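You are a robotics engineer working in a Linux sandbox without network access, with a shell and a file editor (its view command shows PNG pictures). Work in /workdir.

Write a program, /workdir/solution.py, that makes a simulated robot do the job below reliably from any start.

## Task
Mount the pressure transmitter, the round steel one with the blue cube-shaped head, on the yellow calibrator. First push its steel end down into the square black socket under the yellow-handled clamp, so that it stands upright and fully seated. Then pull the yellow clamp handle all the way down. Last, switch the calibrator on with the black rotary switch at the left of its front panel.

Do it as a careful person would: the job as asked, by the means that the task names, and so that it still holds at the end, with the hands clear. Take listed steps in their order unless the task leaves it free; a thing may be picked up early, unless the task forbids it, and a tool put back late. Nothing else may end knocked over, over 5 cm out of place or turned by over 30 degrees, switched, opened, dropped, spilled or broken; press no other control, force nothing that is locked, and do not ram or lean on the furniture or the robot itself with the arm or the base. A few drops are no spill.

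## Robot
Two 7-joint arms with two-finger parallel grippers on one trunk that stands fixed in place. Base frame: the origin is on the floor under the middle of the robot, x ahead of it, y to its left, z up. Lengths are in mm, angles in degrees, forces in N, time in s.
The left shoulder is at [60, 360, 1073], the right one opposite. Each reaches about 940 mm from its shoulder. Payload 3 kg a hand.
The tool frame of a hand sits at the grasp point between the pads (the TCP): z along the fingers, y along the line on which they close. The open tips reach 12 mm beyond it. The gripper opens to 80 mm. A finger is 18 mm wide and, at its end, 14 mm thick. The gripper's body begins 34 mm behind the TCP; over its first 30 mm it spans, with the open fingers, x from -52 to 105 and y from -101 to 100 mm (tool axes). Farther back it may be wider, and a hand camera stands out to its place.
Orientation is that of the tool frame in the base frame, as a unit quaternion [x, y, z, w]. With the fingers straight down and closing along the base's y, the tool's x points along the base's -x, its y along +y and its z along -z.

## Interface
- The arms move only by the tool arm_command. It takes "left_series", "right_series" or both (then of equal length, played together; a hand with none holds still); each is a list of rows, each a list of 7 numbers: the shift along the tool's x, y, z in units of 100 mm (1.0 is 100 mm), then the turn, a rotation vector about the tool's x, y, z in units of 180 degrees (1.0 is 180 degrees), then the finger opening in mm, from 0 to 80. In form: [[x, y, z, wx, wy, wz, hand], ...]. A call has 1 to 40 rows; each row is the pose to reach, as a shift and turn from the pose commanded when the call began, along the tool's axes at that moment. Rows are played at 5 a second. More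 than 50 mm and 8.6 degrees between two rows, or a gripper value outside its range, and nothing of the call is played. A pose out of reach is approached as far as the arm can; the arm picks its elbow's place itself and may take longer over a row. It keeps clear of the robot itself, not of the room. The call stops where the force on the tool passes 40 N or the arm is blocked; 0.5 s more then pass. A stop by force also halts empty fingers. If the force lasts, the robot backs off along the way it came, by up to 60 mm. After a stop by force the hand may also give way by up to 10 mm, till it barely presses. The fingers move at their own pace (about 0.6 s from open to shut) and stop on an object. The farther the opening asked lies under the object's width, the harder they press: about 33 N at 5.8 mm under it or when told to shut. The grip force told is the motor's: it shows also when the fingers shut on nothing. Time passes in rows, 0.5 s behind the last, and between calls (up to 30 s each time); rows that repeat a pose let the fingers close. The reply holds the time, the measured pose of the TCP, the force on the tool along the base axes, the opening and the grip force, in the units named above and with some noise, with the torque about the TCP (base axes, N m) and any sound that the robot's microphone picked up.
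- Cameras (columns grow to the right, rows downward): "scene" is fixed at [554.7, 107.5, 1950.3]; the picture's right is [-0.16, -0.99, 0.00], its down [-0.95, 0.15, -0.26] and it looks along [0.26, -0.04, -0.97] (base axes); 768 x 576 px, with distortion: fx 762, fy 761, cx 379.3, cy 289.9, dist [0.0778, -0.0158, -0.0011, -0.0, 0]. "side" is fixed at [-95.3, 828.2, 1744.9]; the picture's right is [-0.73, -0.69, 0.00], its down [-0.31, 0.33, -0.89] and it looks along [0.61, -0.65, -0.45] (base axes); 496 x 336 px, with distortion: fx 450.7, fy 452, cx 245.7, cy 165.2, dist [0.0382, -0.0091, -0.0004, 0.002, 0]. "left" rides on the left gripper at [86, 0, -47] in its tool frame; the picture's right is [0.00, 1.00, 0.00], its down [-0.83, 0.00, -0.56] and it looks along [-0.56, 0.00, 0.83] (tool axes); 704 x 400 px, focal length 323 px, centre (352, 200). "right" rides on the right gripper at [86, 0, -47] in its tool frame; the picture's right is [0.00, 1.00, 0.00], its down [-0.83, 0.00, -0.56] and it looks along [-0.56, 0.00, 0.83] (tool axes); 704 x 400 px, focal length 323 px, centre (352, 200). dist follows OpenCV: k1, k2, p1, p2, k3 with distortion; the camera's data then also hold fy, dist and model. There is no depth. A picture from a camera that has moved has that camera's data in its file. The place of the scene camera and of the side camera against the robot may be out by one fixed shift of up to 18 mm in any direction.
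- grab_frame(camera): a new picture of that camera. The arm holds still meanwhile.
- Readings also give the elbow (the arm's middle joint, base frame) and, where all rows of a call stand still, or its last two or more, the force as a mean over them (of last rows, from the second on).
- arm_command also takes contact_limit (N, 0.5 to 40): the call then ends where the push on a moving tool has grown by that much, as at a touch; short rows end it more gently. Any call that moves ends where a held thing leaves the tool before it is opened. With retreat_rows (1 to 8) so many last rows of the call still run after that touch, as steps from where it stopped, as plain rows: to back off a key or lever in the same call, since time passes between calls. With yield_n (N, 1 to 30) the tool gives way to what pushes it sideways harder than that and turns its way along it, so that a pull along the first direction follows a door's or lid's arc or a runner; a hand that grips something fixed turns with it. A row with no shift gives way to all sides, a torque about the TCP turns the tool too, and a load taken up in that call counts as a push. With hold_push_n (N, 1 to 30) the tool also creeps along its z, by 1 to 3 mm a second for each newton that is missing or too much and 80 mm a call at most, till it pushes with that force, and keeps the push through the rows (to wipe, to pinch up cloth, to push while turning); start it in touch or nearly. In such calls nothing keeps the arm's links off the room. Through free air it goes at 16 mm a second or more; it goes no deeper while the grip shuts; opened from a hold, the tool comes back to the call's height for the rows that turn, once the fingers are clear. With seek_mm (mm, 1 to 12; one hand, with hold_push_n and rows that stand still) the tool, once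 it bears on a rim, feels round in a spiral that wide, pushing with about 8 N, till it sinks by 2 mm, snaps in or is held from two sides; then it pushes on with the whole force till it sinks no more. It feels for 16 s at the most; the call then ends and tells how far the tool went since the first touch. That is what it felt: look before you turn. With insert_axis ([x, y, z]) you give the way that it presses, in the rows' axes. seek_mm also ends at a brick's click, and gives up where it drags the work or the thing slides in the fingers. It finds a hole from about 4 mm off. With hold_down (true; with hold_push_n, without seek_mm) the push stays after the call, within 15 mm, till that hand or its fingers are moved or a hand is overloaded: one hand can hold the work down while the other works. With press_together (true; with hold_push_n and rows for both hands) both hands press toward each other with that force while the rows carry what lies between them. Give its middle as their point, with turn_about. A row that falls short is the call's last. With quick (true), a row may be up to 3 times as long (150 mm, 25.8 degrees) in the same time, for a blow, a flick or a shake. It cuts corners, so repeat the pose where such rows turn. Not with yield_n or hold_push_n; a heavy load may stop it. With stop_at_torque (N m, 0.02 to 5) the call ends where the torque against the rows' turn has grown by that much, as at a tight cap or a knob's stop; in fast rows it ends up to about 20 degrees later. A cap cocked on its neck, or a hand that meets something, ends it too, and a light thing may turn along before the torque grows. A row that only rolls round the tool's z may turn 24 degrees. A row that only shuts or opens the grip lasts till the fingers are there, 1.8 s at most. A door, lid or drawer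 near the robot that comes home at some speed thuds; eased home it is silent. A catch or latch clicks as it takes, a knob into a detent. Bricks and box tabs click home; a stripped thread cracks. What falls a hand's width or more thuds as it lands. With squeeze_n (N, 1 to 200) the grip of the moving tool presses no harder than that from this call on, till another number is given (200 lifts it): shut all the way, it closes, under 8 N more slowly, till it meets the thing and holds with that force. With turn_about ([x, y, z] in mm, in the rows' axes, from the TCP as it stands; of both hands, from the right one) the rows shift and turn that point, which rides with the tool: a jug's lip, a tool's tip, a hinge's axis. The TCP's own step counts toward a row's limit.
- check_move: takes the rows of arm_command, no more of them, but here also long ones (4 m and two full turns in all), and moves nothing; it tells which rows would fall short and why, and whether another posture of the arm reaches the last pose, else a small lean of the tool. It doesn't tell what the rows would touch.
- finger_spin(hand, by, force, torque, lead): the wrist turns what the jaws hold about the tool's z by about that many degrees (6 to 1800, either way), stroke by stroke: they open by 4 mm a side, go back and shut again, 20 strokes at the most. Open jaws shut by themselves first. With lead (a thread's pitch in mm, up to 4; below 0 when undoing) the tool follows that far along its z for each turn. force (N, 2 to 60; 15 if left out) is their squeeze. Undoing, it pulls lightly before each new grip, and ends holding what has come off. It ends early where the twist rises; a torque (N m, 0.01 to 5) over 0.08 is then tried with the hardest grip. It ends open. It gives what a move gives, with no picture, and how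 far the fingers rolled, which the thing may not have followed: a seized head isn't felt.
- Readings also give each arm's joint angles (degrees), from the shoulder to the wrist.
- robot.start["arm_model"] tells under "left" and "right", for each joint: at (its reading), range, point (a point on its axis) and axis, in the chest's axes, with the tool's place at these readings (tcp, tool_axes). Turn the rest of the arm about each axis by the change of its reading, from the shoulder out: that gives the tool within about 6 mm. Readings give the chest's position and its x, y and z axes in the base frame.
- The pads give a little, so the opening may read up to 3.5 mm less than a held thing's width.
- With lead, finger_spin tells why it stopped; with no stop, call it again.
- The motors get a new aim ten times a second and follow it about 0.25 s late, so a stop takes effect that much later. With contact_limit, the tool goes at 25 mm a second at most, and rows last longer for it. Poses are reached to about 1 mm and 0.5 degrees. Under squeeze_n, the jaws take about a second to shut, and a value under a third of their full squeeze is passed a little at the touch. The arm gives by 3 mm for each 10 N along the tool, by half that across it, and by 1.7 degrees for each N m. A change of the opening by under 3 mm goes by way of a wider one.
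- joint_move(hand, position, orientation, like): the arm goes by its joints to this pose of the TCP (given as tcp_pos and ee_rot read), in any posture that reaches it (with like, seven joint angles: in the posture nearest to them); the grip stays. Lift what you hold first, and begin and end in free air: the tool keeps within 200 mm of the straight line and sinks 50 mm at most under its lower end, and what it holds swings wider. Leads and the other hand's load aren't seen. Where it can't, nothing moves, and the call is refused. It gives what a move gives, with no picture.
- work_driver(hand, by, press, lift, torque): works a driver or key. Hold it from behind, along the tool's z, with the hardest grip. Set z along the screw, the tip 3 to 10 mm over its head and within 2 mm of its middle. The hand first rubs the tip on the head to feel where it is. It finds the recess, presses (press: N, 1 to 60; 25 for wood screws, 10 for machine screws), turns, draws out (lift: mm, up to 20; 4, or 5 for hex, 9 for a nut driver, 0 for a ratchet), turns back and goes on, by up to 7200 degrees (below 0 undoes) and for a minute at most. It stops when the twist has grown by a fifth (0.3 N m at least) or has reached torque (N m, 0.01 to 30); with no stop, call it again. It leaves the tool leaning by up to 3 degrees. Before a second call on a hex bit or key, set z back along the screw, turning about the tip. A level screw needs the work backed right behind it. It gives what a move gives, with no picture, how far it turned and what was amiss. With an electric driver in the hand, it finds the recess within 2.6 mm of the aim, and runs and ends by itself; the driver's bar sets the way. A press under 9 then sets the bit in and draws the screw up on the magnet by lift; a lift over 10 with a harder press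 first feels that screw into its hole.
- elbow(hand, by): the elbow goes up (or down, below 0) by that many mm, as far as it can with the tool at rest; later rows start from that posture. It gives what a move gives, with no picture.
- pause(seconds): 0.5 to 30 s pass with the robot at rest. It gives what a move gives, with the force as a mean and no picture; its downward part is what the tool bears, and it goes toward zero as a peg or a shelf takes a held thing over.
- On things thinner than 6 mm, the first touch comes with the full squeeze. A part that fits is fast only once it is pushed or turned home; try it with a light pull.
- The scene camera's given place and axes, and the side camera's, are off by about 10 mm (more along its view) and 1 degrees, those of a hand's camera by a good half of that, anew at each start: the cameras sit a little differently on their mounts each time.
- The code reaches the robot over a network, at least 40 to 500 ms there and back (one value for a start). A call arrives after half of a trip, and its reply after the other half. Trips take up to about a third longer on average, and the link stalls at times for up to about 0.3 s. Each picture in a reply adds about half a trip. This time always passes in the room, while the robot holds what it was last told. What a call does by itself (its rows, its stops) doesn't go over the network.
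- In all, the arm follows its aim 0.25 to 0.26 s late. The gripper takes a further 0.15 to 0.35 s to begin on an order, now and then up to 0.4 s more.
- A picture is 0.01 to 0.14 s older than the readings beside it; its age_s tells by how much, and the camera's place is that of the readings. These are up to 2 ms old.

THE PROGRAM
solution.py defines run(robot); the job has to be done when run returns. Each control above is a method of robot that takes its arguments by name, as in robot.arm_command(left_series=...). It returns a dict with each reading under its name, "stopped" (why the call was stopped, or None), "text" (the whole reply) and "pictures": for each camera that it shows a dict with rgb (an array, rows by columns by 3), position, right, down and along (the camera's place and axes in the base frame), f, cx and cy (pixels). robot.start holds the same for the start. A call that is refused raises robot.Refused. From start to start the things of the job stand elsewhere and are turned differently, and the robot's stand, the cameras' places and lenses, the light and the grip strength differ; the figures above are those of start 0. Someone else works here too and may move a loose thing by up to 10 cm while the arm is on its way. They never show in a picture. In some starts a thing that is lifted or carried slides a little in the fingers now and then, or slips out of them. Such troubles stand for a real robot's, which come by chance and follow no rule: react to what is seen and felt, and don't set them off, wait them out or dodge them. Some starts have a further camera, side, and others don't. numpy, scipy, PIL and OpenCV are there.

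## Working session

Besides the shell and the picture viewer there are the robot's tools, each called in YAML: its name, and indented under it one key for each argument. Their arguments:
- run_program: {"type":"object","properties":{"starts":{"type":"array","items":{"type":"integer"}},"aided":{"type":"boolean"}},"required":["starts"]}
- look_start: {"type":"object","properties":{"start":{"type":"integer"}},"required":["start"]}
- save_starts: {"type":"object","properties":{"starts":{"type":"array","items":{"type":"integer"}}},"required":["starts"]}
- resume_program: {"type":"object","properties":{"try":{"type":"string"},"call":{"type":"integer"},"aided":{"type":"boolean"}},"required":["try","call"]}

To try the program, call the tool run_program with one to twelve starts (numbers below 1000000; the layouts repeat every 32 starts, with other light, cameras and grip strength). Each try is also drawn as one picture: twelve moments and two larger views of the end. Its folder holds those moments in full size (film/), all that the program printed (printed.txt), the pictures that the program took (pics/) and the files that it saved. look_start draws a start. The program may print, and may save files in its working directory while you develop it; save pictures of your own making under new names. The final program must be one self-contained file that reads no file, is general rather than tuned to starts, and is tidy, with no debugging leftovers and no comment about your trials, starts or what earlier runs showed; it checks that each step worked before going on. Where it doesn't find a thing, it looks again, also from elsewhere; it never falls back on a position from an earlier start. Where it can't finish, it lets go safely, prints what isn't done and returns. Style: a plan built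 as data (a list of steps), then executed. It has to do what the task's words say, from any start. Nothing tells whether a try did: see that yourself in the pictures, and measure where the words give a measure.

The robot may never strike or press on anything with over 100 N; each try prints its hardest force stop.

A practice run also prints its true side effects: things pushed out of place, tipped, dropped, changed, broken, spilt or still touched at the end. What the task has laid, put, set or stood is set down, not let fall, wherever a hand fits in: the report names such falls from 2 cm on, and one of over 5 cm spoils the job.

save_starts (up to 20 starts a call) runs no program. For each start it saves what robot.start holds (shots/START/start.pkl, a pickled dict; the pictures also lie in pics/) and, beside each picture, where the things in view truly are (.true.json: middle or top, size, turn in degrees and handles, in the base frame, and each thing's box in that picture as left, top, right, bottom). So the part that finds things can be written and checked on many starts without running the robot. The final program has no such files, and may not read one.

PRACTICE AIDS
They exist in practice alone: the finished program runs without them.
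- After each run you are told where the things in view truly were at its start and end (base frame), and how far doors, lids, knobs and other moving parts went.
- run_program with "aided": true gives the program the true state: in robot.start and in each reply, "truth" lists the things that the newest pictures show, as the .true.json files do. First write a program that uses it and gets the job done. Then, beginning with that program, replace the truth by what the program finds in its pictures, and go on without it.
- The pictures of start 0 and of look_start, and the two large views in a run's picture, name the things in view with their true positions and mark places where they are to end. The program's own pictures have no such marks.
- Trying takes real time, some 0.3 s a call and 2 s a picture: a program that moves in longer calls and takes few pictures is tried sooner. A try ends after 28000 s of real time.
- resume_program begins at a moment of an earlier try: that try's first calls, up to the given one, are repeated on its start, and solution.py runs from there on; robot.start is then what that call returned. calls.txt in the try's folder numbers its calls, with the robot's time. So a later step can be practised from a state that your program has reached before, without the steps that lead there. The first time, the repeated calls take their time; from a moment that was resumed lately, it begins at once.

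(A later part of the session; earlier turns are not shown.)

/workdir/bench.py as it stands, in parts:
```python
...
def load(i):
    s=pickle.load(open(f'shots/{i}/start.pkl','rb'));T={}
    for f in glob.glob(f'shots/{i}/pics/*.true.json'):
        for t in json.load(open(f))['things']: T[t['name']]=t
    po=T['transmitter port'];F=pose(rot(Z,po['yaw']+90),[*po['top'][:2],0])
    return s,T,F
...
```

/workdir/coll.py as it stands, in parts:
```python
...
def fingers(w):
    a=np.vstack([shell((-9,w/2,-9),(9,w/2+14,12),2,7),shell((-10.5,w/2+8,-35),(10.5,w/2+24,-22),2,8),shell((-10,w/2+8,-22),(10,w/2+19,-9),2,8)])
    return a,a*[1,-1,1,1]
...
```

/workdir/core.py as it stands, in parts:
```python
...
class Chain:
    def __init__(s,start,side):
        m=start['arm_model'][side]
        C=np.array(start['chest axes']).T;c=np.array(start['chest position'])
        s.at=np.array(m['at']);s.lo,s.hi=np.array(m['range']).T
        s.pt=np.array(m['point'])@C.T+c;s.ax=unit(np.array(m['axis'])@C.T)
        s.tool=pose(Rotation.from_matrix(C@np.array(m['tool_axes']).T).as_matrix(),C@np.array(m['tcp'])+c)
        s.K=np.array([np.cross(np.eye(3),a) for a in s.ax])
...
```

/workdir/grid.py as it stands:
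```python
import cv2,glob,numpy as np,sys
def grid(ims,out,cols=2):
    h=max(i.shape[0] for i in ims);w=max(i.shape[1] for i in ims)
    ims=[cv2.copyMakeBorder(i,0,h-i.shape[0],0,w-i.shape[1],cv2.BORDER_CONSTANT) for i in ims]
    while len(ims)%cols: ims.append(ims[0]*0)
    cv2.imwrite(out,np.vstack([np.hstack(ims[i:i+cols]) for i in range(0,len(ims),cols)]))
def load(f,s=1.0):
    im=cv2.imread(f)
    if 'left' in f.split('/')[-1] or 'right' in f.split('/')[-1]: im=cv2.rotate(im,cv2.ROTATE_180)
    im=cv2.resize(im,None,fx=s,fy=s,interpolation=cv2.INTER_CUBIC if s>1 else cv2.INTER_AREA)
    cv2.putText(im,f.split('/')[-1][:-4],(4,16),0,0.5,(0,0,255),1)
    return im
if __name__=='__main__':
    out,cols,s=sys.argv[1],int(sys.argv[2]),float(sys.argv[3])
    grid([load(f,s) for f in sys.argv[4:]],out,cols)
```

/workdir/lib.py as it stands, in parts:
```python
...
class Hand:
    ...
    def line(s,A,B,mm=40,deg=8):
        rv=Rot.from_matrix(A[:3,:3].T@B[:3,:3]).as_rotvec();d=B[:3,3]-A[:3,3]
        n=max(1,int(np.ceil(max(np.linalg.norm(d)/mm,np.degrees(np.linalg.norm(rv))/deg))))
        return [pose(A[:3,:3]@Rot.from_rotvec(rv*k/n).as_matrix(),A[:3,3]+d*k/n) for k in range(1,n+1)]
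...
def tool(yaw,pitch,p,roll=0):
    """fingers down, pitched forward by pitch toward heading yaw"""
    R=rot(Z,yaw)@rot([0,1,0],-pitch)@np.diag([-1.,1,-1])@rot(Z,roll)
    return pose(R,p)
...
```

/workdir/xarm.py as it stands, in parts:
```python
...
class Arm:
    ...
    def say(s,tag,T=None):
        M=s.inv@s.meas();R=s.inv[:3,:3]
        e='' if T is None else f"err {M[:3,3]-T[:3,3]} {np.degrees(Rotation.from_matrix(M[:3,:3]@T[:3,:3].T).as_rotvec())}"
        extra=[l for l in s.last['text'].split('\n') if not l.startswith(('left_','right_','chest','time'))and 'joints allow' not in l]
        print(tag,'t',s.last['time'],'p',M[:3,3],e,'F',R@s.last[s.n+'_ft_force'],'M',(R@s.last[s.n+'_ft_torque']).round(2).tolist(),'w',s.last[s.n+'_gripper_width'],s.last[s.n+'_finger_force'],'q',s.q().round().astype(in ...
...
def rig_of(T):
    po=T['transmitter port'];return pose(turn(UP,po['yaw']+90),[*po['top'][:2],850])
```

```bash
mkdir -p /workdir/src; cd /workdir/src; cat > a_geometry.py <<'EOF'
"""Mount the pressure transmitter on the yellow calibrator, clamp it and switch the calibrator on.

Lengths are in mm and angles in degrees. Poses are 4x4 matrices, in the rig frame unless named
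otherwise: its origin lies on the bench under the middle of the socket, x points into the bench
(toward the calibrator), y to the left and z up.
"""
import itertools
from collections import namedtuple

import cv2
import numpy as np
from scipy import ndimage
from scipy.spatial.transform import Rotation


class Trouble(Exception):
    """A step did not work out."""


# ---------------------------------------------------------------- geometry

X, Y, Z = np.eye(3)


def unit(v):
    return v / np.linalg.norm(v, axis=-1, keepdims=True)


def turn(axis, degrees):
    return Rotation.from_rotvec(np.radians(degrees) * np.asarray(axis)).as_matrix()


def pose(rotation=np.eye(3), position=(0, 0, 0)):
    frame = np.eye(4)
    frame[:3, :3], frame[:3, 3] = rotation, position
    return frame


def shifted(frame, shift):
    return pose(frame[:3, :3], frame[:3, 3] + shift)


def backed(tool, distance):
    """The tool pose drawn back along its fingers."""
    return shifted(tool, -distance * tool[:3, 2])


def place(frame, points):
    """Points of a frame, or of each frame of a stack, in the parent frame."""
    moved = np.asarray(points, float) @ np.swapaxes(frame[..., :3, :3], -1, -2)
    return moved + (frame[:, None, :3, 3] if frame.ndim == 3 else frame[:3, 3])


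def attitude(heading, pitch, roll=0):
    """Tool orientation: the fingers lean by pitch from straight down toward the heading."""
    return turn(Z, heading) @ turn(Y, -pitch) @ np.diag([-1.0, 1.0, -1.0]) @ turn(Z, roll)


def apart(a, b):
    """Distance and angle between two poses."""
    angle = Rotation.from_matrix(a[:3, :3].T @ b[:3, :3]).magnitude()
    return np.linalg.norm(a[:3, 3] - b[:3, 3]), np.degrees(angle)


def tilt(frame):
    return np.degrees(np.arccos(np.clip(frame[2, 2], -1, 1)))


def polyline(corners, mm=25, degrees=8):
    """Closely spaced poses along straight legs through the given ones."""
    poses = [corners[0]]
    for a, b in zip(corners, corners[1:]):
        twist = Rotation.from_matrix(a[:3, :3].T @ b[:3, :3]).as_rotvec()
        shift = b[:3, 3] - a[:3, 3]
        count = max(np.linalg.norm(shift) / mm, np.degrees(np.linalg.norm(twist)) / degrees, 1)
        parts = np.linspace(0, 1, int(np.ceil(count)) + 1)[1:]
        turns = Rotation.from_rotvec(parts[:, None] * twist).as_matrix()
        poses += [pose(a[:3, :3] @ r, a[:3, 3] + t * shift) for r, t in zip(turns, parts)]
    return np.array(poses)


def lattice(*axes):
    return np.stack(np.meshgrid(*axes, indexing="ij"), -1).reshape(-1, len(axes)).astype(float)


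def shell(low, high, radius, step):
    """Spheres (x, y, z, radius) that line the inside of a box."""
    low, high = np.add(low, radius), np.subtract(high, radius)
    grid = lattice(*[np.linspace(a, b, int(np.ceil((b - a) / step)) + 1) for a, b in zip(low, high)])
    grid = grid[(np.isclose(grid, low) | np.isclose(grid, high)).any(1)]
    return np.c_[grid, np.full(len(grid), radius)]


def box_gaps(points, boxes):
    """Distance from each point to the nearest box (low corner, high corner); below 0 inside."""
    points = np.asarray(points, np.float32)
    gaps = np.full(points.shape[:-1], 1e3, np.float32)
    columns = [np.ascontiguousarray(points[..., k]) for k in range(3)]
    for low, high in np.asarray(boxes, np.float32):
        x, y, z = [np.maximum(a - c, c - b) for c, a, b in zip(columns, low, high)]
        outside = np.sqrt(np.maximum(x, 0) ** 2 + np.maximum(y, 0) ** 2 + np.maximum(z, 0) ** 2)
        gaps = np.minimum(gaps, outside + np.minimum(np.maximum(np.maximum(x, y), z), 0))
    return gaps


def clearance(frames, spheres, boxes):
    """For each frame, the least gap between the spheres that it carries and the boxes."""
    return (box_gaps(place(np.asarray(frames), spheres[:, :3]), boxes) - spheres[:, 3]).min(-1)


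# ---------------------------------------------------------------- the workplace

BENCH_HEIGHT = 850
BENCH = ((-225, -460, -850), (450, 2000, 0))
PLATE = ((-50, -49, 0), (97, 49, 12))
SOCKET = ((-32, -28, 12), (32, 28, 30))
CASE = ((140, -105, 0), (345, 105, 150))
POSTS = [((57, 15, 12), (83, 26, 166)), ((57, -26, 12), (83, -15, 166))]
FIXTURES = [
    PLATE, SOCKET, CASE, *POSTS,
    ((59, -37, 125), (81, 37, 164)),          # bolts of the clamp
    ((135, 104, 0), (165, 116, 153)),         # corner guards
    ((135, -116, 0), (165, -104, 153)),
    ((225, -75, 0), (255, 75, 200)),          # carrying handle
    ((114, -83, 35), (140, -53, 65)),         # pressure dial
    ((118, 8, 22), (140, 40, 36)),            # plugs
    ((133, 195, 0), (335, 443, 139)),         # the next instrument, its button and its clamp
    ((122, 222, 22), (140, 258, 58)),
    ((-42, 215, 0), (108, 415, 12)),
    ((-20, 255, 0), (70, 405, 30)),
    ((25, 255, 0), (75, 330, 60)),
    ((62, 303, 0), (105, 377, 120)),
    ((20, 326, 100), (108, 354, 325)),
    ((-40, 495, 0), (140, 640, 32)),          # the instrument beyond it
    ((30, 520, 0), (125, 640, 370)),
    ((20, 660, 0), (340, 950, 230)),
    ((60, -390, 0), (240, -203, 115)),        # logger station
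    ((-35, -330, 0), (70, -225, 42)),
]
ROOM = [
    BENCH,
    ((-270, -1200, -850), (500, -445, 1500)),  # cabinet
    ((380, -900, 0), (700, 2000, 1500)),       # back wall
    ((185, -450, 650), (450, 2000, 1500)),     # shelf
]
WORK_AREA = ((-225, -430), (135, 480))

SEAT, RIM = PLATE[1][2], SOCKET[1][2]
PIVOT = np.array([70.0, 0, 153])
LEVER_SWING = 85
HANDLE, HANDLE_AXIS, HANDLE_RADIUS = np.array([76.0, 0, 334]), unit(np.array([0.17, 0, 1])), 11
LEVER = [((53, -12, 140), (81, 12, 253)), ((13, -10, 205), (92, 10, 232)), ((58, -6, 250), (76, 6, 294))]
LEVER_UP = LEVER + [((58, -12, 290), (96, 12, 373))]
LEVER_DOWN = [((-150, -12, 140), (80, 12, 195)), ((-10, -10, 105), (10, 10, 150))]
SWITCH, SWITCH_FACE = np.array([140.0, 75, 45]), 117

# The transmitter's own frame has its origin under the foot, z along it and x toward the gland.
FOOT_RADIUS, HEAD_WIDTH, HEIGHT, GRIP_HEIGHT = 20, 30, 96, 84
TRANSMITTER = np.array([[0, 0, 20, 20], [0, 0, 48, 17], [0, 0, 80, 22]]
                       + [[17 * np.cos(a), 17 * np.sin(a), 4, 4] for a in np.arange(8) * np.pi / 4])


def lever_at(degrees):
    """How the clamp's lever is displaced when it is pulled down by so much."""
    rotation = turn(Y, -degrees)
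    return pose(rotation, PIVOT - rotation @ PIVOT)


# ---------------------------------------------------------------- the robot's shape

CAMERA = pose(np.array([[0, 1, 0], [-0.8273, 0, -0.5617], [-0.5617, 0, 0.8273]]).T, (86, 0, -47))
PALM = np.vstack([
    shell((-20, -101, -108), (20, 101, -35), 7, 16),
    shell((-52, -18, -82), (-28, 18, -46), 3, 15),
    [[x, y, z, 8] for x, z in ((90, -57), (98, -69), (86, -76), (78, -66)) for y in (-7, 7)],
    [[30 + 12 * k, 0, -95 + 5 * k, 6] for k in range(5)],
    [[0, 0, -95, 33], [0, 0, -135, 48], [0, 0, -170, 46], [0, 0, -210, 48], [0, 0, -250, 48],
     [-48, -48, -128, 20], [-30, -65, -128, 18], [-65, -30, -128, 18], [0, 60, -120, 12], [0, 88, -112, 12]],
])
TRUNK = np.array([[-170, 0, z, 60] for z in range(750, 1500, 80)] + [[-130, 0, 1550, 120]]
                 + [[60, y, z, 95] for y in (-360, 360) for z in (800, 900)], float)


def finger(opening, side):
    y = opening / 2
    return np.vstack([shell((-9, y, -9), (9, y + 14, 12), 2, 10),
                      shell((-10, y + 8, -22), (10, y + 19, -9), 2, 12),
                      shell((-10.5, y + 8, -35), (10.5, y + 24, -22), 2, 12)]) * [1, side, 1, 1]


def hand(opening):
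    return np.vstack([PALM, finger(opening, 1), finger(opening, -1)])


class Chain:
    """Kinematics of one arm in the base frame, for many postures at once."""

    LINK_RADII = np.array([70] * 6 + [75, 65, 60, 55, 55, 55, 58, 45, 40])
    STRAIGHT_ELBOW = 27

    def __init__(self, start, side):
        model = start["arm_model"][side]
        axes, origin = np.array(start["chest axes"]).T, np.array(start["chest position"])
        self.zero = np.array(model["at"])
        self.low, self.high = np.array(model["range"], float).T
        self.points = np.array(model["point"]) @ axes.T + origin
        self.axes = unit(np.array(model["axis"]) @ axes.T)
        self.skews = np.array([np.cross(np.eye(3), axis) for axis in self.axes])
        self.tool = pose(Rotation.from_matrix(axes @ np.array(model["tool_axes"]).T).as_matrix(),
                         axes @ model["tcp"] + origin)
        self.shoulder = self.points[1]

    def forward(self, joints):
        """Tool poses, and a point on and the direction of each joint's axis."""
        angles = np.radians(joints - self.zero)[..., None, None]
        turns = np.eye(3) + np.sin(angles) * self.skews + (1 - np.cos(angles)) * (self.skews @ self.skews)
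        frames = np.tile(np.eye(4), (len(joints), 1, 1))
        points, axes = np.zeros((2, len(joints), 7, 3))
        for k in range(7):
            points[:, k] = frames[:, :3, :3] @ self.points[k] + frames[:, :3, 3]
            axes[:, k] = frames[:, :3, :3] @ self.axes[k]
            frames[:, :3, :3] = frames[:, :3, :3] @ turns[:, k]
            frames[:, :3, 3] = points[:, k] - frames[:, :3, :3] @ self.points[k]
        return frames @ self.tool, points, axes

    def solve(self, goals, joints, rounds, ease=0):
        """Damped least squares toward the goals; ease draws the joints away from their limits."""
        middle, half = (self.low + self.high) / 2, (self.high - self.low) / 2
        for left in range(rounds, -1, -1):
            tools, points, axes = self.forward(joints)
            twist = Rotation.from_matrix(goals[:, :3, :3] @ tools[:, :3, :3].transpose(0, 2, 1)).as_rotvec()
            error = np.c_[goals[:, :3, 3] - tools[:, :3, 3], 300 * twist]
            if not left:
                return joints, np.linalg.norm(error, axis=1) < 1.5
            columns = np.concatenate([np.cross(axes, tools[:, None, :3, 3] - points), 300 * axes], 2)
            jacobian = columns.transpose(0, 2, 1)
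            inverse = columns @ np.linalg.inv(jacobian @ columns + 40 * np.eye(6))
            step = np.degrees((inverse @ error[..., None])[..., 0])
            if ease and left > 5:
                spread = (joints - middle) / half
                pull = -ease * (4 * spread ** 3 + spread * [0.3, 0, 1.5, 0, 0.3, 0, 0.3])
                step += pull - (inverse @ (jacobian @ pull[..., None]))[..., 0]
            step *= 20 / np.maximum(np.abs(step).max(1, keepdims=True), 20)
            joints = np.clip(joints + step, self.low + 1, self.high - 1)

    def postures(self, goals):
        """Postures that reach the goals, and the index of the goal that each one reaches."""
        wrists = lattice((0, -80, 80), (-150, -45, 60))
        index = np.repeat(np.arange(len(goals)), len(wrists))
        way = goals[index, :3, 3] - self.shoulder
        seeds = np.tile([0.0, 25, 0, 85, 0, 60, 0], (len(index), 1))
        seeds[:, 0] = np.degrees(np.arctan2(way[:, 1], way[:, 0])) * self.axes[0, 2]
        seeds[:, [4, 6]] = np.tile(wrists, (len(goals), 1))
        joints, reached = self.solve(goals[index], seeds, 40, ease=6)
        joints, index = joints[reached], index[reached]
        distinct = np.unique(np.c_[index, np.round(joints / 20)], axis=0, return_index=True)[1]
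        return joints[distinct], index[distinct]

    def slack(self, joints):
        """Degrees left to the nearest joint limit or to the fully stretched arm."""
        to_limit = np.minimum(joints - self.low, self.high - joints).min(-1)
        return np.minimum(to_limit, 0.7 * (joints[..., 3] - self.STRAIGHT_ELBOW))

    def links(self, joints):
        """Centres of the spheres that stand for the upper arm and the forearm."""
        _, points, axes = self.forward(joints)
        shoulder, upper, elbow, wrist = (points[:, k] for k in (0, 2, 3, 4))
        parts = np.linspace(0, 1, 6)[:, None, None]
        bulge = wrist + 70 * axes[:, 5] + np.array([0, 0.25, 0.45])[:, None, None] * (elbow - wrist)
        centres = [shoulder + parts * (upper - shoulder), elbow + parts * (wrist - elbow), bulge]
        return np.concatenate(centres).transpose(1, 0, 2)
EOF
cd /workdir; python3 - <<'EOF'
import pickle,numpy as np
for i in (0,5,6,28,31):
    s=pickle.load(open(f'shots/{i}/start.pkl','rb'))
    print(i,s['left_joint angles'],s['right_joint angles'],s['left_tcp_pos'],s['right_tcp_pos'])
print(s['arm_model']['left']);print(s.keys());print(s['arm_model']['right']['range'])
L=pickle.load(open('runs/008_start31/log.pkl','rb'));print(L[0][0]['text']);print(L[0][0].keys());print(L[0][2].keys())
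EOF
```

```text
0 [5.8, -26.5, 6.2, 97.8, 2.9, 108.5, 12.2] [30.6, -11.2, 7.3, 82.2, 1.6, 108.8, 38.3] [407.5, 263.2, 1385.1] [403.2, -76.7, 1394.6]
5 [9.9, -13.2, 10.5, 93.3, 2.4, 99.6, 20.5] [7.9, -25.2, 8.7, 105.0, 3.7, 99.9, 16.4] [486.8, 182.1, 1337.6] [430.8, -223.3, 1334.1]
6 [10.5, -16.6, 8.4, 85.6, 2.5, 110.8, 19.5] [21.6, -9.2, 6.1, 82.1, 1.0, 107.0, 28.0] [438.6, 207.6, 1405.8] [465.3, -137.4, 1382.0]
28 [-16.9, -22.4, -2.8, 106.0, -1.1, 96.4, -19.7] [45.4, -9.1, 6.3, 80.2, 1.1, 108.8, 52.0] [449.8, 507.2, 1314.2] [335.7, 4.1, 1393.0]
31 [23.5, -9.1, 6.0, 86.1, 1.0, 102.9, 29.6] [5.4, -23.5, 6.0, 89.2, 2.6, 114.1, 12.0] [470.1, 119.2, 1357.2] [404.2, -268.3, 1420.5]
{'at': [23.46, -9.08, 6.01, 86.12, 0.97, 102.92, 29.61], 'range': [[-164.0, 164.0], [-99.0, 99.0], [-164.0, 164.0], [6.0, 174.0], [-164.0, 164.0], [-33.0, 179.0], [-209.0, 119.0]], 'point': [[60.0, 360.0, 0.0], [60.0, 360.0, 0.0], [14.2, 379.9, 312.0], [85.1, 339.7, 325.0], [393.8, 162.7, 491.2], [393.8, 162.7, 491.2], [470.3, 119.2, 384.2]], 'axis': [[0.0, 0.0, -1.0], [0.3981, 0.9174, 0.0], [0.1448, -0.0628, -0.9875], [0.4907, 0.8712, 0.0165], [-0.8475, 0.4816, -0.2234], [0.4941, 0.8694, -0.0001], [0.0001, 0.0, 1.0]], 'slides': [False, False, False, False, False, False, False], 'tcp': [470.3, 119.2, 284.2], 'tool_axes': [[-1.0, -0.0001, 0.0001], [-0.0001, 1.0, 0.0], [-0.0001, 0.0, -1.0]]}
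dict_keys(['stopped', 'text', 'time', 'left_tcp_pos', 'left_ee_rot', 'left_ft_force', 'left_ft_torque', 'left_gripper_width', 'left_finger_force', 'left_joint angles', 'left_elbow', 'right_tcp_pos', 'right_ee_rot', 'right_ft_force', 'right_ft_torque', 'right_gripper_width', 'right_finger_force', 'right_joint angles', 'right_elbow', 'chest position', 'chest axes', 'pictures', 'arm_model'])
[[-164.0, 164.0], [-99.0, 99.0], [-164.0, 164.0], [6.0, 174.0], [-164.0, 164.0], [-33.0, 179.0], [-209.0, 119.0]]
time: 100.2
left_tcp_pos: [351.6, 449.0, 1378.3]
left_ee_rot: [0.0, 1.0, 0.0, 0.0]
left_ft_force: [-0.4, 0.2, 0.0]
left_ft_torque: [0.01, -0.01, 0.03]
left_gripper_width: 79.9
left_finger_force: 0.2
left_joint angles: [14.5, -38.3, -16.3, 105.5, -10.8, 111.3, -2.4]
left_elbow: [-64.3, 417.4, 1370.9]
right_tcp_pos: [746.3, -16.1, 1079.1]
right_ee_rot: [-0.184, 0.773, -0.534, 0.288]
right_ft_force: [1.1, 0.6, 0.0]
right_ft_torque: [-0.02, 0.0, -0.01]
right_gripper_width: 80.2
right_finger_force: 0.0
right_joint angles: [49.7, 43.6, -13.8, 71.5, -68.0, 78.2, 36.8]
right_elbow: [252.8, -161.8, 1247.0]
chest position: [0.1, 0.0, 1072.9]
chest axes: [[1.0, 0.0001, 0.0], [-0.0001, 1.0, 0.0], [0.0, 0.0, 1.0]]
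dict_keys(['stopped', 'text', 'time', 'left_tcp_pos', 'left_ee_rot', 'left_ft_force', 'left_ft_torque', 'left_gripper_width', 'left_finger_force', 'left_joint angles', 'left_elbow', 'right_tcp_pos', 'right_ee_rot', 'right_ft_force', 'right_ft_torque', 'right_gripper_width', 'right_finger_force', 'right_joint angles', 'right_elbow', 'chest position', 'chest axes', 'truth', 'pictures'])
dict_keys(['stopped', 'text', 'taken', 'truth', 'pictures'])
```

```bash
cd /workdir/src; python3 --version; cat > b_motion.py <<'EOF'


# ---------------------------------------------------------------- moving the arms

Stroke = namedtuple("Stroke", "cost poses gap detail")     # a path of the tool and its least clearance
Choice = namedtuple("Choice", "score arm joints stroke")   # who plays it, from which posture

LEAST_GAP, LEAST_SLACK = 6, 6
JOINT_STEP = np.array([30, 30, 40, 35, 50, 50, 70])
HAND_BULK = np.array([[0, 0, -60, 115], [0, 0, -170, 55], [0, 0, -250, 50]], float)


class Cell:
    """The robot and what is known of the things around it."""

    def __init__(self, robot):
        self.robot, self.reading = robot, robot.start
        self.rig = None
        self.lever = LEVER_UP
        self.transmitter = None
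        self.clutter = []
        self.arms = [Arm(self, side) for side in ("left", "right")]

    def to_rig(self, frames):
        return np.linalg.inv(self.rig) @ frames

    def obstacles(self, lever=True, transmitter=True):
        boxes = ROOM + FIXTURES + self.clutter + (self.lever if lever else [])
        if transmitter and self.transmitter is not None:
            centres, radii = place(self.transmitter, TRANSMITTER[:, :3]), TRANSMITTER[:, 3:]
            boxes = boxes + [((centres - radii).min(0), (centres + radii).max(0))]
        return boxes


class Arm:
    def __init__(self, cell, side):
        self.cell, self.side = cell, side
        self.chain = Chain(cell.robot.start, side)
        self.aim = self.reported()      # the pose last commanded, base frame
        self.offset = np.zeros(3)       # where the tool is by its camera, less where it reads
        self.opening = 80
        self.sounds = ""

    def read(self, name):
        return np.array(self.cell.reading[f"{self.side}_{name}"], float)

    def reported(self):
        return pose(Rotation.from_quat(self.read("ee_rot")).as_matrix(), self.read("tcp_pos"))

    def tool(self):
        return self.cell.to_rig(shifted(self.reported(), self.offset))

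    def force(self):
        return self.read("ft_force") @ self.cell.rig[:3, :3]

    def width(self):
        return float(self.read("gripper_width"))

    # -- planning

    def bulk(self, joints):
        """Centres and radii of spheres around the arm and its hand, base frame."""
        around_hand = place(self.chain.forward(joints)[0], HAND_BULK[:, :3])
        return (np.concatenate([self.chain.links(joints), around_hand], 1),
                np.r_[Chain.LINK_RADII, HAND_BULK[:, 3]])

    def link_gaps(self, joints, boxes):
        """Clearance of the links from the boxes, and of the whole arm from the rest of the robot."""
        other = next(arm for arm in self.cell.arms if arm is not self)
        centres, radii = self.bulk(joints)
        links = len(Chain.LINK_RADII)
        gaps = box_gaps(place(np.linalg.inv(self.cell.rig), centres[:, :links]), boxes) - radii[:links]
        theirs, their_radii = other.bulk(other.read("joint angles")[None])
        theirs, their_radii = np.r_[theirs[0], TRUNK[:, :3]], np.r_[their_radii, TRUNK[:, 3]]
        between = np.linalg.norm(centres[:, 3:, None] - theirs, axis=-1) - radii[3:, None] - their_radii
        folded = np.linalg.norm(centres[:, links:, None] - centres[:, None, :6], axis=-1)
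        folded -= radii[links:, None] + radii[:6]
        return np.min([gaps.min(1), between.min((1, 2)), folded.min((1, 2))], 0)

    def reaches(self, poses):
        """Which of the poses the arm reaches with something to spare."""
        if not len(poses):
            return np.zeros(0, bool)
        joints, index = self.chain.postures(self.cell.rig @ np.array(poses))
        return np.isin(np.arange(len(poses)), index[self.chain.slack(joints) > LEAST_SLACK])

    def best(self, strokes, boxes):
        """The stroke and the first posture with the most to spare all along the way, or None."""
        strokes = [stroke for stroke in strokes if stroke.gap >= LEAST_GAP]
        if not strokes:
            return None
        length = max(len(stroke.poses) for stroke in strokes)
        paths = self.cell.rig @ np.array([s.poses[np.minimum(np.arange(length), len(s.poses) - 1)] for s in strokes])
        first, index = self.chain.postures(paths[:, 0])
        joints, slack, room = first, np.full(len(index), 20.0), np.full(len(index), 40.0)
        for k in range(length):
            if not len(index):
                return None
            joints, reached = self.chain.solve(paths[index, k], joints, 4)
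            slack = np.minimum(slack, self.chain.slack(joints))
            room = np.minimum(room, self.link_gaps(joints, boxes))
            good = reached & (slack > LEAST_SLACK) & (room > LEAST_GAP)
            first, index, joints, slack, room = (a[good] for a in (first, index, joints, slack, room))
        if not len(index):
            return None
        merit = np.array([min(stroke.gap, 20) - stroke.cost for stroke in strokes])
        distance = np.abs(first - self.read("joint angles")).sum(1)
        score = merit[index] + 0.6 * slack + 0.3 * room - 0.006 * distance
        k = np.argmax(score)
        return Choice(score[k], self, first[k], strokes[index[k]])

    def route(self, goal):
        """Postures that lead to the goal through free air, and their least clearance."""
        boxes, shape = self.cell.obstacles(), hand(self.opening)

        def steps(corners, size):
            counts = [int(np.ceil(np.max(np.abs(b - a) / size))) + 1 for a, b in zip(corners, corners[1:])]
            return np.vstack([np.linspace(a, b, n)[1:] for a, b, n in zip(corners, corners[1:], counts)])

        def gap(joints):
            tools = self.cell.to_rig(self.chain.forward(joints)[0])
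            return min(clearance(tools, shape, boxes).min(), self.link_gaps(joints, boxes).min() + 25)

        now = self.read("joint angles")
        ends = np.array([now, goal])
        wanted = min(gap(ends) - 4, 40)
        random = np.random.default_rng(0)
        lifted = self.chain.forward(ends)[0]
        detours = []
        for lift in ((-40, 0, 40), (-90, 0, 60), (-60, 0, 160), (-170, 0, 120), (-150, 0, 300)):
            raised = np.array([shifted(tool, self.cell.rig[:3, :3] @ lift) for tool in lifted])
            a, b = self.chain.solve(raised, ends, 20)[0]
            detours += [[a], [b], [(a + b) / 2], [a, b]]
            detours += [[a, np.clip((a + b) / 2 + noise, self.chain.low + 10, self.chain.high - 10), b]
                        for noise in random.normal(0, 25, (8, 7))]
        routes = [[now, *vias, goal] for vias in [[]] + sorted(detours, key=len)]
        best = None
        for corners in routes:
            found = gap(steps(corners, JOINT_STEP / 10))
            if best is None or found > best[1]:
                best = steps(corners, JOINT_STEP), found
            if found >= wanted:
                break
        return best

    # -- acting

    def note(self, reply):
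        self.cell.reading = reply
        self.sounds += "".join(line for line in reply["text"].splitlines() if line.startswith("heard"))
        if reply["stopped"] or "out of reach" in reply["text"]:
            self.aim = self.reported()
            return False
        return True

    def travel(self, goal, target=None):
        """Take the empty hand to a posture, and with a target exactly to that pose."""
        if np.abs(goal - self.read("joint angles")).max() < 2:
            return
        postures, gap = self.route(goal)
        if gap < LEAST_GAP:
            raise Trouble(f"the {self.side} arm has no free way")
        tools = self.chain.forward(postures)[0]
        if target is not None:
            tools[-1] = self.cell.rig @ target
        for k, (posture, tool) in enumerate(zip(postures, tools), 1):
            try:
                reply = self.cell.robot.joint_move(
                    hand=self.side, position=tool[:3, 3].tolist(), like=posture.tolist(),
                    orientation=Rotation.from_matrix(tool[:3, :3]).as_quat().tolist())
            except self.cell.robot.Refused as refusal:
                if k == len(postures):
                    raise Trouble(f"the {self.side} arm cannot get there: {refusal}")
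                continue
            self.aim = tool
            if not self.note(reply):
                raise Trouble(f"the {self.side} arm was stopped on its way")

    def begin(self, choice, opening):
        """Go to where the chosen stroke starts."""
        self.travel(choice.joints, choice.stroke.poses[0])
        self.grip(opening)

    def send(self, aims, **options):
        """Play base frame poses as rows; False if that ended early."""
        for first in range(0, len(aims), 40):
            part = np.array(aims[first:first + 40])
            moves = np.linalg.inv(self.aim) @ part
            rows = np.c_[moves[:, :3, 3] / 100, Rotation.from_matrix(moves[:, :3, :3]).as_rotvec() / np.pi,
                         np.full(len(part), self.opening)]
            reply = self.cell.robot.arm_command(**{f"{self.side}_series": rows.tolist()}, **options)
            self.aim = part[-1]
            if not self.note(reply):
                return False
        return True

    def go(self, *poses, mm=25, dwell=1, **options):
        """Move the tool along straight legs through the poses; False if it ended early."""
        aims = polyline([self.aim] + [shifted(self.cell.rig @ p, -self.offset) for p in poses], mm)
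        return self.send([*aims[1:], *[aims[-1]] * dwell], **options)

    def move(self, *poses, **options):
        if not self.go(*poses, **options):
            raise Trouble(f"the {self.side} hand was stopped: {self.cell.reading['stopped'] or 'out of reach'}")

    def settle(self, target, within=0.7):
        """Take out what a move has left over, in free air."""
        for _ in range(4):
            distance, angle = apart(self.tool(), target)
            if distance < within and angle < 0.6 * within:
                break
            self.aim = self.reported()
            self.move(target, mm=5, dwell=2)

    def grip(self, opening):
        if opening != self.opening:
            self.opening = opening
            self.send([self.aim] * 4)


def choose(arms, strokes, boxes):
    """The best arm and stroke; strokes is a list, or a function that gives the list for an arm."""
    found = [arm.best(strokes(arm) if callable(strokes) else strokes, boxes) for arm in arms]
    return max(filter(None, found), key=lambda choice: choice.score, default=None)


# ---------------------------------------------------------------- the strokes of the job

Transfer = namedtuple("Transfer", "grip goal carry")

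APPROACH, GRASP_OPENING, HOVER = 75, 60, RIM + 7
CAGE_OPENING, HANDLE_OPENING = 28, 64
SWITCH_ATTITUDES = [(1, -48, 75, -75), (-1, -58, 67, 104), (-1, -32, 79, 107), (-1, -6, 72, 48),
                    (-1, -6, 60, 52), (1, 1, 54, -128), (1, -11, 77, -137)]


def look_strokes(target, heading, elevation, distance, boxes):
    """Poses from which the hand's camera sees the target, the nearer to the wish the cheaper."""
    strokes = []
    for swing, dip, far in lattice((0, -15, 15, -30, 30, -50, 50), (0, -15, 12), (1, 1.2, 1.5)):
        tool = pose(attitude(heading + swing, 56 - elevation - dip))
        camera = tool @ CAMERA
        tool = shifted(tool, target - camera[:3, 3] - far * distance * camera[:3, 2])
        cost = 0.15 * abs(swing) + 0.2 * abs(dip) + 15 * (far - 1)
        strokes.append(Stroke(cost, tool[None], clearance([tool], hand(80), boxes)[0] - 25, None))
    return strokes


def grips():
    """Tool poses in the transmitter's frame that take its head by the two faces beside the gland."""
    return [(0.1 * abs(pitch - 25) + 0.2 * max(pitch - 35, 0), pose(attitude(face, pitch), (0, 0, GRIP_HEIGHT)))
            for face in (0, 180) for pitch in (25, 35, 15, 45, 55, 62, 0, -15, -30)]


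def usable(arm, tools, boxes):
    """Which tool poses are free and in reach."""
    free = clearance(tools, hand(GRASP_OPENING), boxes) >= LEAST_GAP
    free[free] = arm.reaches(np.array(tools)[free])
    return free


def carry_routes(start, end):
    """Ways for the tool from a grasp to over the goal: the low and short ones first."""
    for extra, height in ((0, GRIP_HEIGHT + 42), (3, GRIP_HEIGHT + 105)):
        raised = shifted(start, (height - start[2, 3]) * Z)
        if not extra:
            yield 0, [raised, end]
        for front in (-75, -125):
            before = shifted(end, (front - end[0, 3], 0, 0))
            entry = [shifted(before, (height - end[2, 3]) * Z), before, end]
            yield extra, [raised, *entry]
            if raised[0, 3] > front:
                yield extra, [raised, shifted(raised, (front - raised[0, 3], 0, 0)), *entry]


def transfer_strokes(arm, source, goals, boxes):
    """Ways for the arm to take the transmitter from the source to one of the (cost, pose) goals."""
    holds = list(itertools.compress(grips(), usable(arm, [source @ grip for _, grip in grips()], boxes)))
    pairs = [(cost + extra, grip, goal) for cost, grip in holds for extra, goal in goals]
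    if not pairs:
        return []
    pairs = itertools.compress(pairs, usable(arm, [goal @ grip for _, grip, goal in pairs], boxes))
    pairs = [(cost + 0.01 * apart(source, goal)[1] + 2 * abs((goal @ grip)[0, 1]), grip, goal)
             for cost, grip, goal in pairs]
    opened, shut = hand(GRASP_OPENING), hand(HEAD_WIDTH)
    strokes = []
    for cost, grip, goal in sorted(pairs, key=lambda pair: pair[0])[:40]:
        start, end = source @ grip, goal @ grip
        over = shifted(end, (HOVER - goal[2, 3]) * Z)
        load = np.c_[place(np.linalg.inv(grip), TRANSMITTER[:, :3]), TRANSMITTER[:, 3]]
        ends = np.r_[polyline([backed(start, APPROACH), start]), polyline([end, backed(end, APPROACH)])]
        limit = min(clearance(ends, opened, boxes).min(), 18)
        found = []
        for extra, carry in carry_routes(start, over):
            gap = min(limit, clearance(polyline([start, *carry]), shut, boxes).min(),
                      clearance(polyline(carry, 12), load, boxes).min() + 12)
            found.append((gap - extra, gap, extra, carry))
            if gap >= limit:
                break
        _, gap, extra, carry = max(found, key=lambda entry: entry[0])
        poses = polyline([backed(start, APPROACH), start, *carry, end, backed(end, APPROACH)], 40, 15)
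        strokes.append(Stroke(cost + extra, poses, gap, Transfer(grip, goal, carry)))
    return strokes


def seats():
    return [(0, pose(turn(Z, yaw), SEAT * Z)) for yaw in range(0, 360, 15)]


def stopovers(arms, boxes):
    """Free places and turns on the bench from which one of the arms can go on to the socket."""
    spots = lattice((-100, -155), range(-100, 201, 50), (40,))
    room = box_gaps(spots, [box for box in boxes if box is not BENCH])
    order = np.argsort(-np.minimum(room, 70) + 0.05 * np.abs(spots[:, 1] - 60))
    stands = [pose(turn(Z, yaw), spots[k] * [1, 1, 0]) for k in order[:5] if room[k] > 40 for yaw in range(0, 360, 30)]
    costs = np.full(len(stands), np.inf)
    for arm, (cost, grip) in itertools.product(arms, grips()[:len(grips()) // 2]):
        if stands and usable(arm, [seat @ grip for _, seat in seats()], boxes).any():
            good = usable(arm, [stand @ grip for stand in stands], boxes)
            costs[good] = np.minimum(costs[good], cost)
    return [(cost, stand @ pose(turn(Z, half))) for cost, stand in zip(costs, stands) if cost < np.inf
            for half in (0, 180)]


def cage(grasp, degrees):
    """The tool pose around the clamp's handle when that is pulled down by so much."""
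    first, last, sign = grasp
    lever = lever_at(degrees)
    along = unit(first + (last - first) * min(degrees / LEVER_SWING, 1))
    across = sign * unit(np.cross(along, lever[:3, :3] @ HANDLE_AXIS))
    return pose(np.c_[np.cross(across, along), across, along], place(lever, HANDLE - 5 * HANDLE_AXIS))


def clamp_strokes(boxes):
    """Ways to take the handle loosely between the fingers, from the side, and to lead it down."""
    angles = np.linspace(0, LEVER_SWING + 4, 10)
    levers = np.array([lever_at(angle) for angle in angles])
    shape = hand(HANDLE_OPENING)
    strokes = []
    for heading, pitch, swing, end_pitch, sign in lattice((-75, -60, -45, 45, 60, 75), (60, 75, 88), (0, 15),
                                                          (45, 60, 75), (1, -1)):
        grasp = (attitude(heading, pitch)[:, 2], attitude(heading + swing * np.sign(heading), end_pitch)[:, 2], sign)
        arc = np.array([cage(grasp, angle) for angle in angles])
        squareness = np.abs((arc[:, :3, 1] * levers[:, :3, 0]).sum(1)).min()
        if squareness > 0.6:
            poses = np.array([backed(arc[0], 90), backed(arc[0], 45), *arc, backed(arc[-1], 45), backed(arc[-1], 90)])
            gap = min(clearance(poses, shape, boxes).min(), clearance(np.linalg.inv(levers) @ arc, PALM, LEVER).min())
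            strokes.append(Stroke(8 * (1 - squareness), poses, gap, grasp))
    return strokes


def switch_strokes(boxes):
    """Ways to push the upper end of the switch's bar to the right with one fingertip."""
    strokes = []
    for rank, (side, *angles) in enumerate(SWITCH_ATTITUDES):
        rotation = attitude(*angles)
        tip = lattice(range(-9, 10), side * np.arange(40, 55), range(-9, 13)) @ rotation.T
        depth = SWITCH_FACE + 10 - tip[:, 0].max()
        tip = tip[tip[:, 0] + depth >= SWITCH_FACE]
        corner = tip[np.argmin(tip @ [0, 0.82, 0.57])]
        origin = pose(rotation, (depth, *(SWITCH - corner)[1:]))
        beside = 15 + corner[1] - tip[:, 1].min()
        push = [shifted(origin, (0, y, z)) for y, z in ((beside, 4), (8, 4.5), (2, 6), (-4, 6.5), (-15, 5))]
        for extra, way in enumerate((rotation[:, 2], unit(rotation[:, 2] + X), X)):
            entry = [shifted(push[0], -distance * way) for distance in (90, 30)]
            poses = polyline([*entry, *push[:4]], 15)
            shape = hand(80)
            fingertip = (shape[:, 2] > -12) & (side * shape[:, 1] > 0)
            gap = clearance(poses, shape[~fingertip], boxes).min()
            strokes.append(Stroke(0.5 * rank + extra, poses, gap, (entry, push)))
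    return strokes
EOF
cd /workdir; cat > build.py <<'EOF'
import glob
open('/workdir/main.py','w').write(''.join(open(f).read() for f in sorted(glob.glob('/workdir/src/[a-z]_*.py'))))
EOF
cat > plantest.py <<'EOF'
import build,sys,time,pickle,types
from main import *
from bench import load
np.set_printoptions(suppress=True,precision=0,linewidth=200)
def tbox(t,Fi,F):
    c=place(Fi,t['centre']);R=Fi[:3,:3]@turn(Z,t['yaw']);h=np.abs(R)@np.array(t['size'])/2;return (c-h,c+h)
def cell_of(i):
    s,T,F=load(i);F[2,3]=850;Fi=np.linalg.inv(F)
    c=Cell(types.SimpleNamespace(start=s));c.rig=F
    t=T['pressure transmitter'];c.transmitter=Fi@pose(turn(Z,t['yaw']-90),np.array(t['centre'])-48*Z)
    import json,glob
    seen={}
    for f in glob.glob(f'shots/{i}/pics/*.true.json'):
        for t in json.load(open(f))['things']:
            if t['name'] in('data logger','meter register'): seen[tuple(t['centre'])]=t
    c.clutter=[tbox(t,Fi,F) for t in seen.values()]
    for a in c.arms: s[a.side+'_joint angles']=[-15,-35,0,105,0,105,0]
    return c
def show(ch):
    if ch is None: return None
    p=ch.stroke.poses[0]
    return f"{ch.arm.side} sc {ch.score:.0f} gap {ch.stroke.gap:.0f} cost {ch.stroke.cost:.1f}"
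def hp(T): return np.array([np.degrees(np.arctan2(-T[0,1],T[1,1])),np.degrees(np.arcsin(-T[2,0]))])
if __name__=='__main__':
  for i in map(int,sys.argv[1:]) if sys.argv[1:] else range(32):
    c=cell_of(i);t0=time.time();B=c.obstacles(transmitter=False)
    ch=choose(c.arms,lambda a:transfer_strokes(a,c.transmitter,seats(),B),B);tag=''
    if ch is None:
        g=stopovers(c.arms,B);ch=choose(c.arms,lambda a:transfer_strokes(a,c.transmitter,g,B),B);tag=f'STAGE {len(g)}'
    d=ch and ch.stroke.detail
    print(i,tag,show(ch),ch and (hp(c.transmitter@d.grip),hp(d.goal@d.grip),d.goal[:3,3],len(d.carry),round(d.carry[0][2,3])),'%.1fs'%(time.time()-t0),end=' | ')
    c.transmitter=pose(np.eye(3),SEAT*Z);t0=time.time();B=c.obstacles(lever=False)
    ch=choose(c.arms,clamp_strokes(B),B);print('clamp',show(ch),'%.1fs'%(time.time()-t0),end=' | ')
    c.lever=LEVER_DOWN;B=c.obstacles();t0=time.time()
    ch=choose(c.arms,switch_strokes(B),B);print('switch',show(ch),'%.1fs'%(time.time()-t0),flush=True)
EOF
export OMP_NUM_THREADS=1; python3 plantest.py
```

```text
Python 3.13.15
0  left sc 30 gap 13 cost 5.3 (array([-63.,  45.]), array([-30.,  45.]), array([ 0.,  0., 12.]), 2, 126) 0.5s | clamp left sc 39 gap 39 cost 1.3 1.3s | switch left sc 35 gap 15 cost 1.5 0.2s
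1  left sc 31 gap 18 cost 8.3 (array([-60.,  55.]), array([-30.,  55.]), array([ 0.,  0., 12.]), 2, 126) 0.5s | clamp left sc 39 gap 39 cost 1.3 1.4s | switch left sc 35 gap 15 cost 1.5 0.2s
2  left sc 27 gap 7 cost 2.0 (array([-102.,   35.]), array([-0., 35.]), array([ 0.,  0., 12.]), 2, 126) 1.2s | clamp left sc 42 gap 35 cost 0.5 1.3s | switch left sc 35 gap 15 cost 1.5 0.2s
3  right sc 28 gap 18 cost 8.2 (array([-88.,  55.]), array([-15.,  55.]), array([ 0.,  0., 12.]), 2, 126) 1.4s | clamp left sc 42 gap 35 cost 0.5 1.4s | switch left sc 35 gap 15 cost 1.5 0.2s
4  right sc 31 gap 17 cost 4.0 (array([ 0., 45.]), array([-0., 45.]), array([ 0.,  0., 12.]), 2, 126) 1.3s | clamp left sc 42 gap 35 cost 0.5 1.4s | switch left sc 35 gap 15 cost 1.5 0.2s
5  right sc 35 gap 17 cost 4.1 (array([13., 45.]), array([-0., 45.]), array([ 0.,  0., 12.]), 2, 126) 1.5s | clamp right sc 41 gap 31 cost 1.2 1.7s | switch left sc 28 gap 15 cost 1.0 0.3s
6  left sc 28 gap 14 cost 8.6 (array([-92.,  55.]), array([-30.,  55.]), array([ 0.,  0., 12.]), 2, 126) 0.8s | clamp left sc 39 gap 39 cost 1.3 2.5s | switch left sc 35 gap 15 cost 1.5 0.2s
7 STAGE 120 None None 1.4s | clamp left sc 42 gap 35 cost 0.5 1.5s | switch left sc 35 gap 15 cost 1.5 0.2s
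8  left sc 34 gap 17 cost 4.0 (array([-3., 45.]), array([-0., 45.]), array([ 0.,  0., 12.]), 2, 126) 1.8s | clamp right sc 42 gap 35 cost 0.4 2.0s | switch right sc 36 gap 15 cost 1.0 0.3s
9  left sc 33 gap 17 cost 5.2 (array([-125.,   45.]), array([-0., 45.]), array([ 0.,  0., 12.]), 2, 126) 1.3s | clamp left sc 42 gap 35 cost 0.5 1.4s | switch left sc 35 gap 15 cost 1.5 0.2s
10  right sc 30 gap 18 cost 7.7 (array([-74.,  55.]), array([-0., 55.]), array([ 0.,  0., 12.]), 2, 126) 1.5s | clamp left sc 42 gap 35 cost 0.5 1.5s | switch left sc 35 gap 15 cost 1.5 0.2s
11  left sc 34 gap 17 cost 4.0 (array([ 4., 45.]), array([-0., 45.]), array([ 0.,  0., 12.]), 2, 126) 1.6s | clamp right sc 42 gap 35 cost 0.4 1.9s | switch right sc 36 gap 15 cost 1.0 0.3s
12  right sc 29 gap 13 cost 5.3 (array([-63.,  45.]), array([-30.,  45.]), array([ 0.,  0., 12.]), 2, 126) 1.2s | clamp right sc 42 gap 35 cost 0.4 1.7s | switch right sc 36 gap 15 cost 1.0 0.2s
13 STAGE 120 None None 1.4s | clamp right sc 42 gap 35 cost 0.4 1.9s | switch right sc 36 gap 15 cost 1.0 0.3s
14  left sc 27 gap 7 cost 1.4 (array([42., 35.]), array([-0., 35.]), array([ 0.,  0., 12.]), 5, 126) 0.9s | clamp left sc 42 gap 35 cost 0.5 1.5s | switch left sc 35 gap 15 cost 1.5 0.2s
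15  left sc 34 gap 17 cost 4.4 (array([39., 45.]), array([-0., 45.]), array([ 0.,  0., 12.]), 2, 126) 1.7s | clamp left sc 42 gap 35 cost 0.5 1.2s | switch left sc 35 gap 15 cost 1.5 0.2s
16 STAGE 82 right sc 35 gap 18 cost 1.1 (array([-6., 35.]), array([-0., 35.]), array([-155.,   50.,    0.]), 2, 126) 1.9s | clamp left sc 39 gap 39 cost 1.3 1.5s | switch left sc 35 gap 15 cost 1.5 0.2s
17  left sc 30 gap 18 cost 8.5 (array([-82.,  55.]), array([-30.,  55.]), array([ 0.,  0., 12.]), 2, 126) 0.5s | clamp left sc 39 gap 39 cost 1.3 1.4s | switch left sc 35 gap 15 cost 1.5 0.2s
18  right sc 30 gap 18 cost 7.7 (array([70., 55.]), array([-0., 55.]), array([ 0.,  0., 12.]), 2, 126) 1.7s | clamp left sc 42 gap 35 cost 0.5 1.4s | switch left sc 35 gap 15 cost 1.5 0.2s
19 STAGE 120 None None 1.4s | clamp left sc 42 gap 35 cost 0.5 1.5s | switch left sc 30 gap 15 cost 2.5 0.2s
20 STAGE 118 right sc 33 gap 11 cost 0.6 (array([56., 25.]), array([-0., 25.]), array([-100.,  100.,    0.]), 2, 126) 4.6s | clamp right sc 42 gap 42 cost 0.5 1.7s | switch right sc 36 gap 15 cost 1.0 0.2s
21  left sc 34 gap 17 cost 4.3 (array([26., 45.]), array([-0., 45.]), array([ 0.,  0., 12.]), 2, 126) 1.4s | clamp left sc 42 gap 35 cost 0.5 1.6s | switch left sc 35 gap 15 cost 1.5 0.2s
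22  left sc 34 gap 17 cost 4.7 (array([66., 45.]), array([-0., 45.]), array([ 0.,  0., 12.]), 2, 126) 1.0s | clamp left sc 42 gap 35 cost 0.5 1.3s | switch left sc 34 gap 15 cost 1.5 0.2s
23  right sc 31 gap 17 cost 4.3 (array([27., 45.]), array([-0., 45.]), array([ 0.,  0., 12.]), 2, 126) 1.2s | clamp left sc 42 gap 35 cost 0.5 1.4s | switch left sc 35 gap 15 cost 1.5 0.2s
24  right sc 27 gap 7 cost 2.0 (array([-96.,  35.]), array([-0., 35.]), array([ 0.,  0., 12.]), 2, 126) 0.6s | clamp right sc 42 gap 35 cost 0.4 1.6s | switch right sc 36 gap 15 cost 1.0 0.2s
25  right sc 34 gap 17 cost 4.7 (array([67., 45.]), array([-0., 45.]), array([ 0.,  0., 12.]), 2, 126) 1.8s | clamp right sc 41 gap 31 cost 1.2 1.6s | switch left sc 28 gap 15 cost 1.0 0.2s
26  left sc 34 gap 17 cost 4.1 (array([11., 45.]), array([-0., 45.]), array([ 0.,  0., 12.]), 2, 126) 1.7s | clamp left sc 42 gap 35 cost 0.5 1.3s | switch left sc 35 gap 15 cost 1.5 0.2s
27  right sc 28 gap 7 cost 1.6 (array([-64.,  35.]), array([-0., 35.]), array([ 0.,  0., 12.]), 5, 126) 0.5s | clamp right sc 42 gap 42 cost 0.5 1.5s | switch right sc 36 gap 15 cost 1.0 0.2s
28  left sc 29 gap 17 cost 4.7 (array([71., 45.]), array([-0., 45.]), array([ 0.,  0., 12.]), 2, 126) 1.0s | clamp left sc 42 gap 43 cost 0.6 1.7s | switch left sc 27 gap 15 cost 1.0 0.2s
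29  left sc 35 gap 17 cost 4.5 (array([-51.,  45.]), array([-0., 45.]), array([ 0.,  0., 12.]), 2, 126) 2.5s | clamp right sc 42 gap 35 cost 0.4 1.8s | switch left sc 35 gap 15 cost 1.5 0.4s
30  left sc 34 gap 17 cost 4.9 (array([-90.,  45.]), array([-0., 45.]), array([ 0.,  0., 12.]), 2, 126) 1.4s | clamp left sc 42 gap 35 cost 0.5 1.5s | switch left sc 35 gap 15 cost 1.5 0.2s
31  right sc 31 gap 18 cost 7.2 (array([-25.,  55.]), array([-0., 55.]), array([ 0.,  0., 12.]), 2, 126) 1.3s | clamp right sc 42 gap 35 cost 0.4 1.7s | switch right sc 36 gap 15 cost 1.0 0.2s
```

```bash
cd /workdir; cat > dev.py <<'EOF'
import sys,pickle;sys.path.insert(0,'/workdir')
import build
from main import *
np.set_printoptions(suppress=True,precision=1,linewidth=200)
def things(r):
    t=r['truth']
    return t['things'] if isinstance(t,dict) else t
def named(r): return {x['name']:x for x in things(r)}
def rig_of(r):
    po=named(r)['transmitter port'];return pose(turn(Z,po['yaw']+90),[*po['top'][:2],850])
def item_of(r,rig):
    t=named(r).get('pressure transmitter')
    return t and np.linalg.inv(rig)@pose(turn(Z,t['yaw']-90),np.array(t['centre'])-48*Z)
def say(a,tag=''):
    r=a.cell.reading;extra=[l for l in r['text'].split('\n') if not l.startswith(('left_','right_','chest','time'))and 'joints allow' not in l]
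    print(tag,'t',r['time'],'p',a.tool()[:3,3],'F',a.force(),'M',(a.read('ft_torque')@a.cell.rig[:3,:3]).round(2).tolist(),'w',a.width(),a.read('finger_force'),'q',a.read('joint angles').round().astype(int),extra)
LOG=[]
def snap(a,tag=''):
    r=a.cell.robot.grab_frame(camera=a.side);LOG.append((tag,a.side,a.cell.reading,r));p=r['pictures'][a.side]
    a.offset=(pose(np.array([p['right'],p['down'],p['along']]).T,p['position'])@np.linalg.inv(CAMERA))[:3,3]-a.reported()[:3,3]
    t=named(r).get('pressure transmitter')
    if t: print('   truth',place(np.linalg.inv(a.cell.rig),t['centre']),t['yaw'],t['tilt'],'tool',a.tool()[:3,3])
    return r
EOF
cat > solution.py <<'EOF'
import sys; sys.path.insert(0,'/workdir')
from dev import *
def run(robot):
    c=Cell(robot);c.rig=rig_of(robot.start);c.transmitter=item_of(robot.start,c.rig)
    l,a=c.arms
    l.travel(np.array([-15,-35,0,105,0,105,0.]));say(l)
    B=c.obstacles(transmitter=False)
    for tw in (90,20,40,70):
        if tw!=90: c.transmitter=item_of(r,c.rig)
        X0=c.transmitter
        hs=[X0@pose(attitude(f+s*tw,40),(0,0,84)) for f in(0,180) for s in(1,-1)]
        G=max(hs,key=lambda T:T[0,2])
        ch=a.best([Stroke(0,polyline([backed(G,75),G]),20,None)],B)
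        a.begin(ch,60);say(a,f'twist {tw}');snap(a,'pre')
        a.move(G);a.settle(G);say(a);a.grip(0);say(a);snap(a,'grip')
        a.move(shifted(G,30*Z),dwell=3);say(a);snap(a,'lift')
        a.go(shifted(G,-3*Z),contact_limit=4);say(a)
        a.grip(60);a.move(backed(G,75));r=snap(a,'back')
    print(robot.check_move(right_series=[[0,0,-1,0,0,0,60],[0,0,-9,0,0,0,60]]))
    print(robot.check_move(right_series=[[0,0,-.3,0,0,0,60]]))
    pickle.dump(LOG,open('log.pkl','wb'))
EOF
```

```text
(no output)
```

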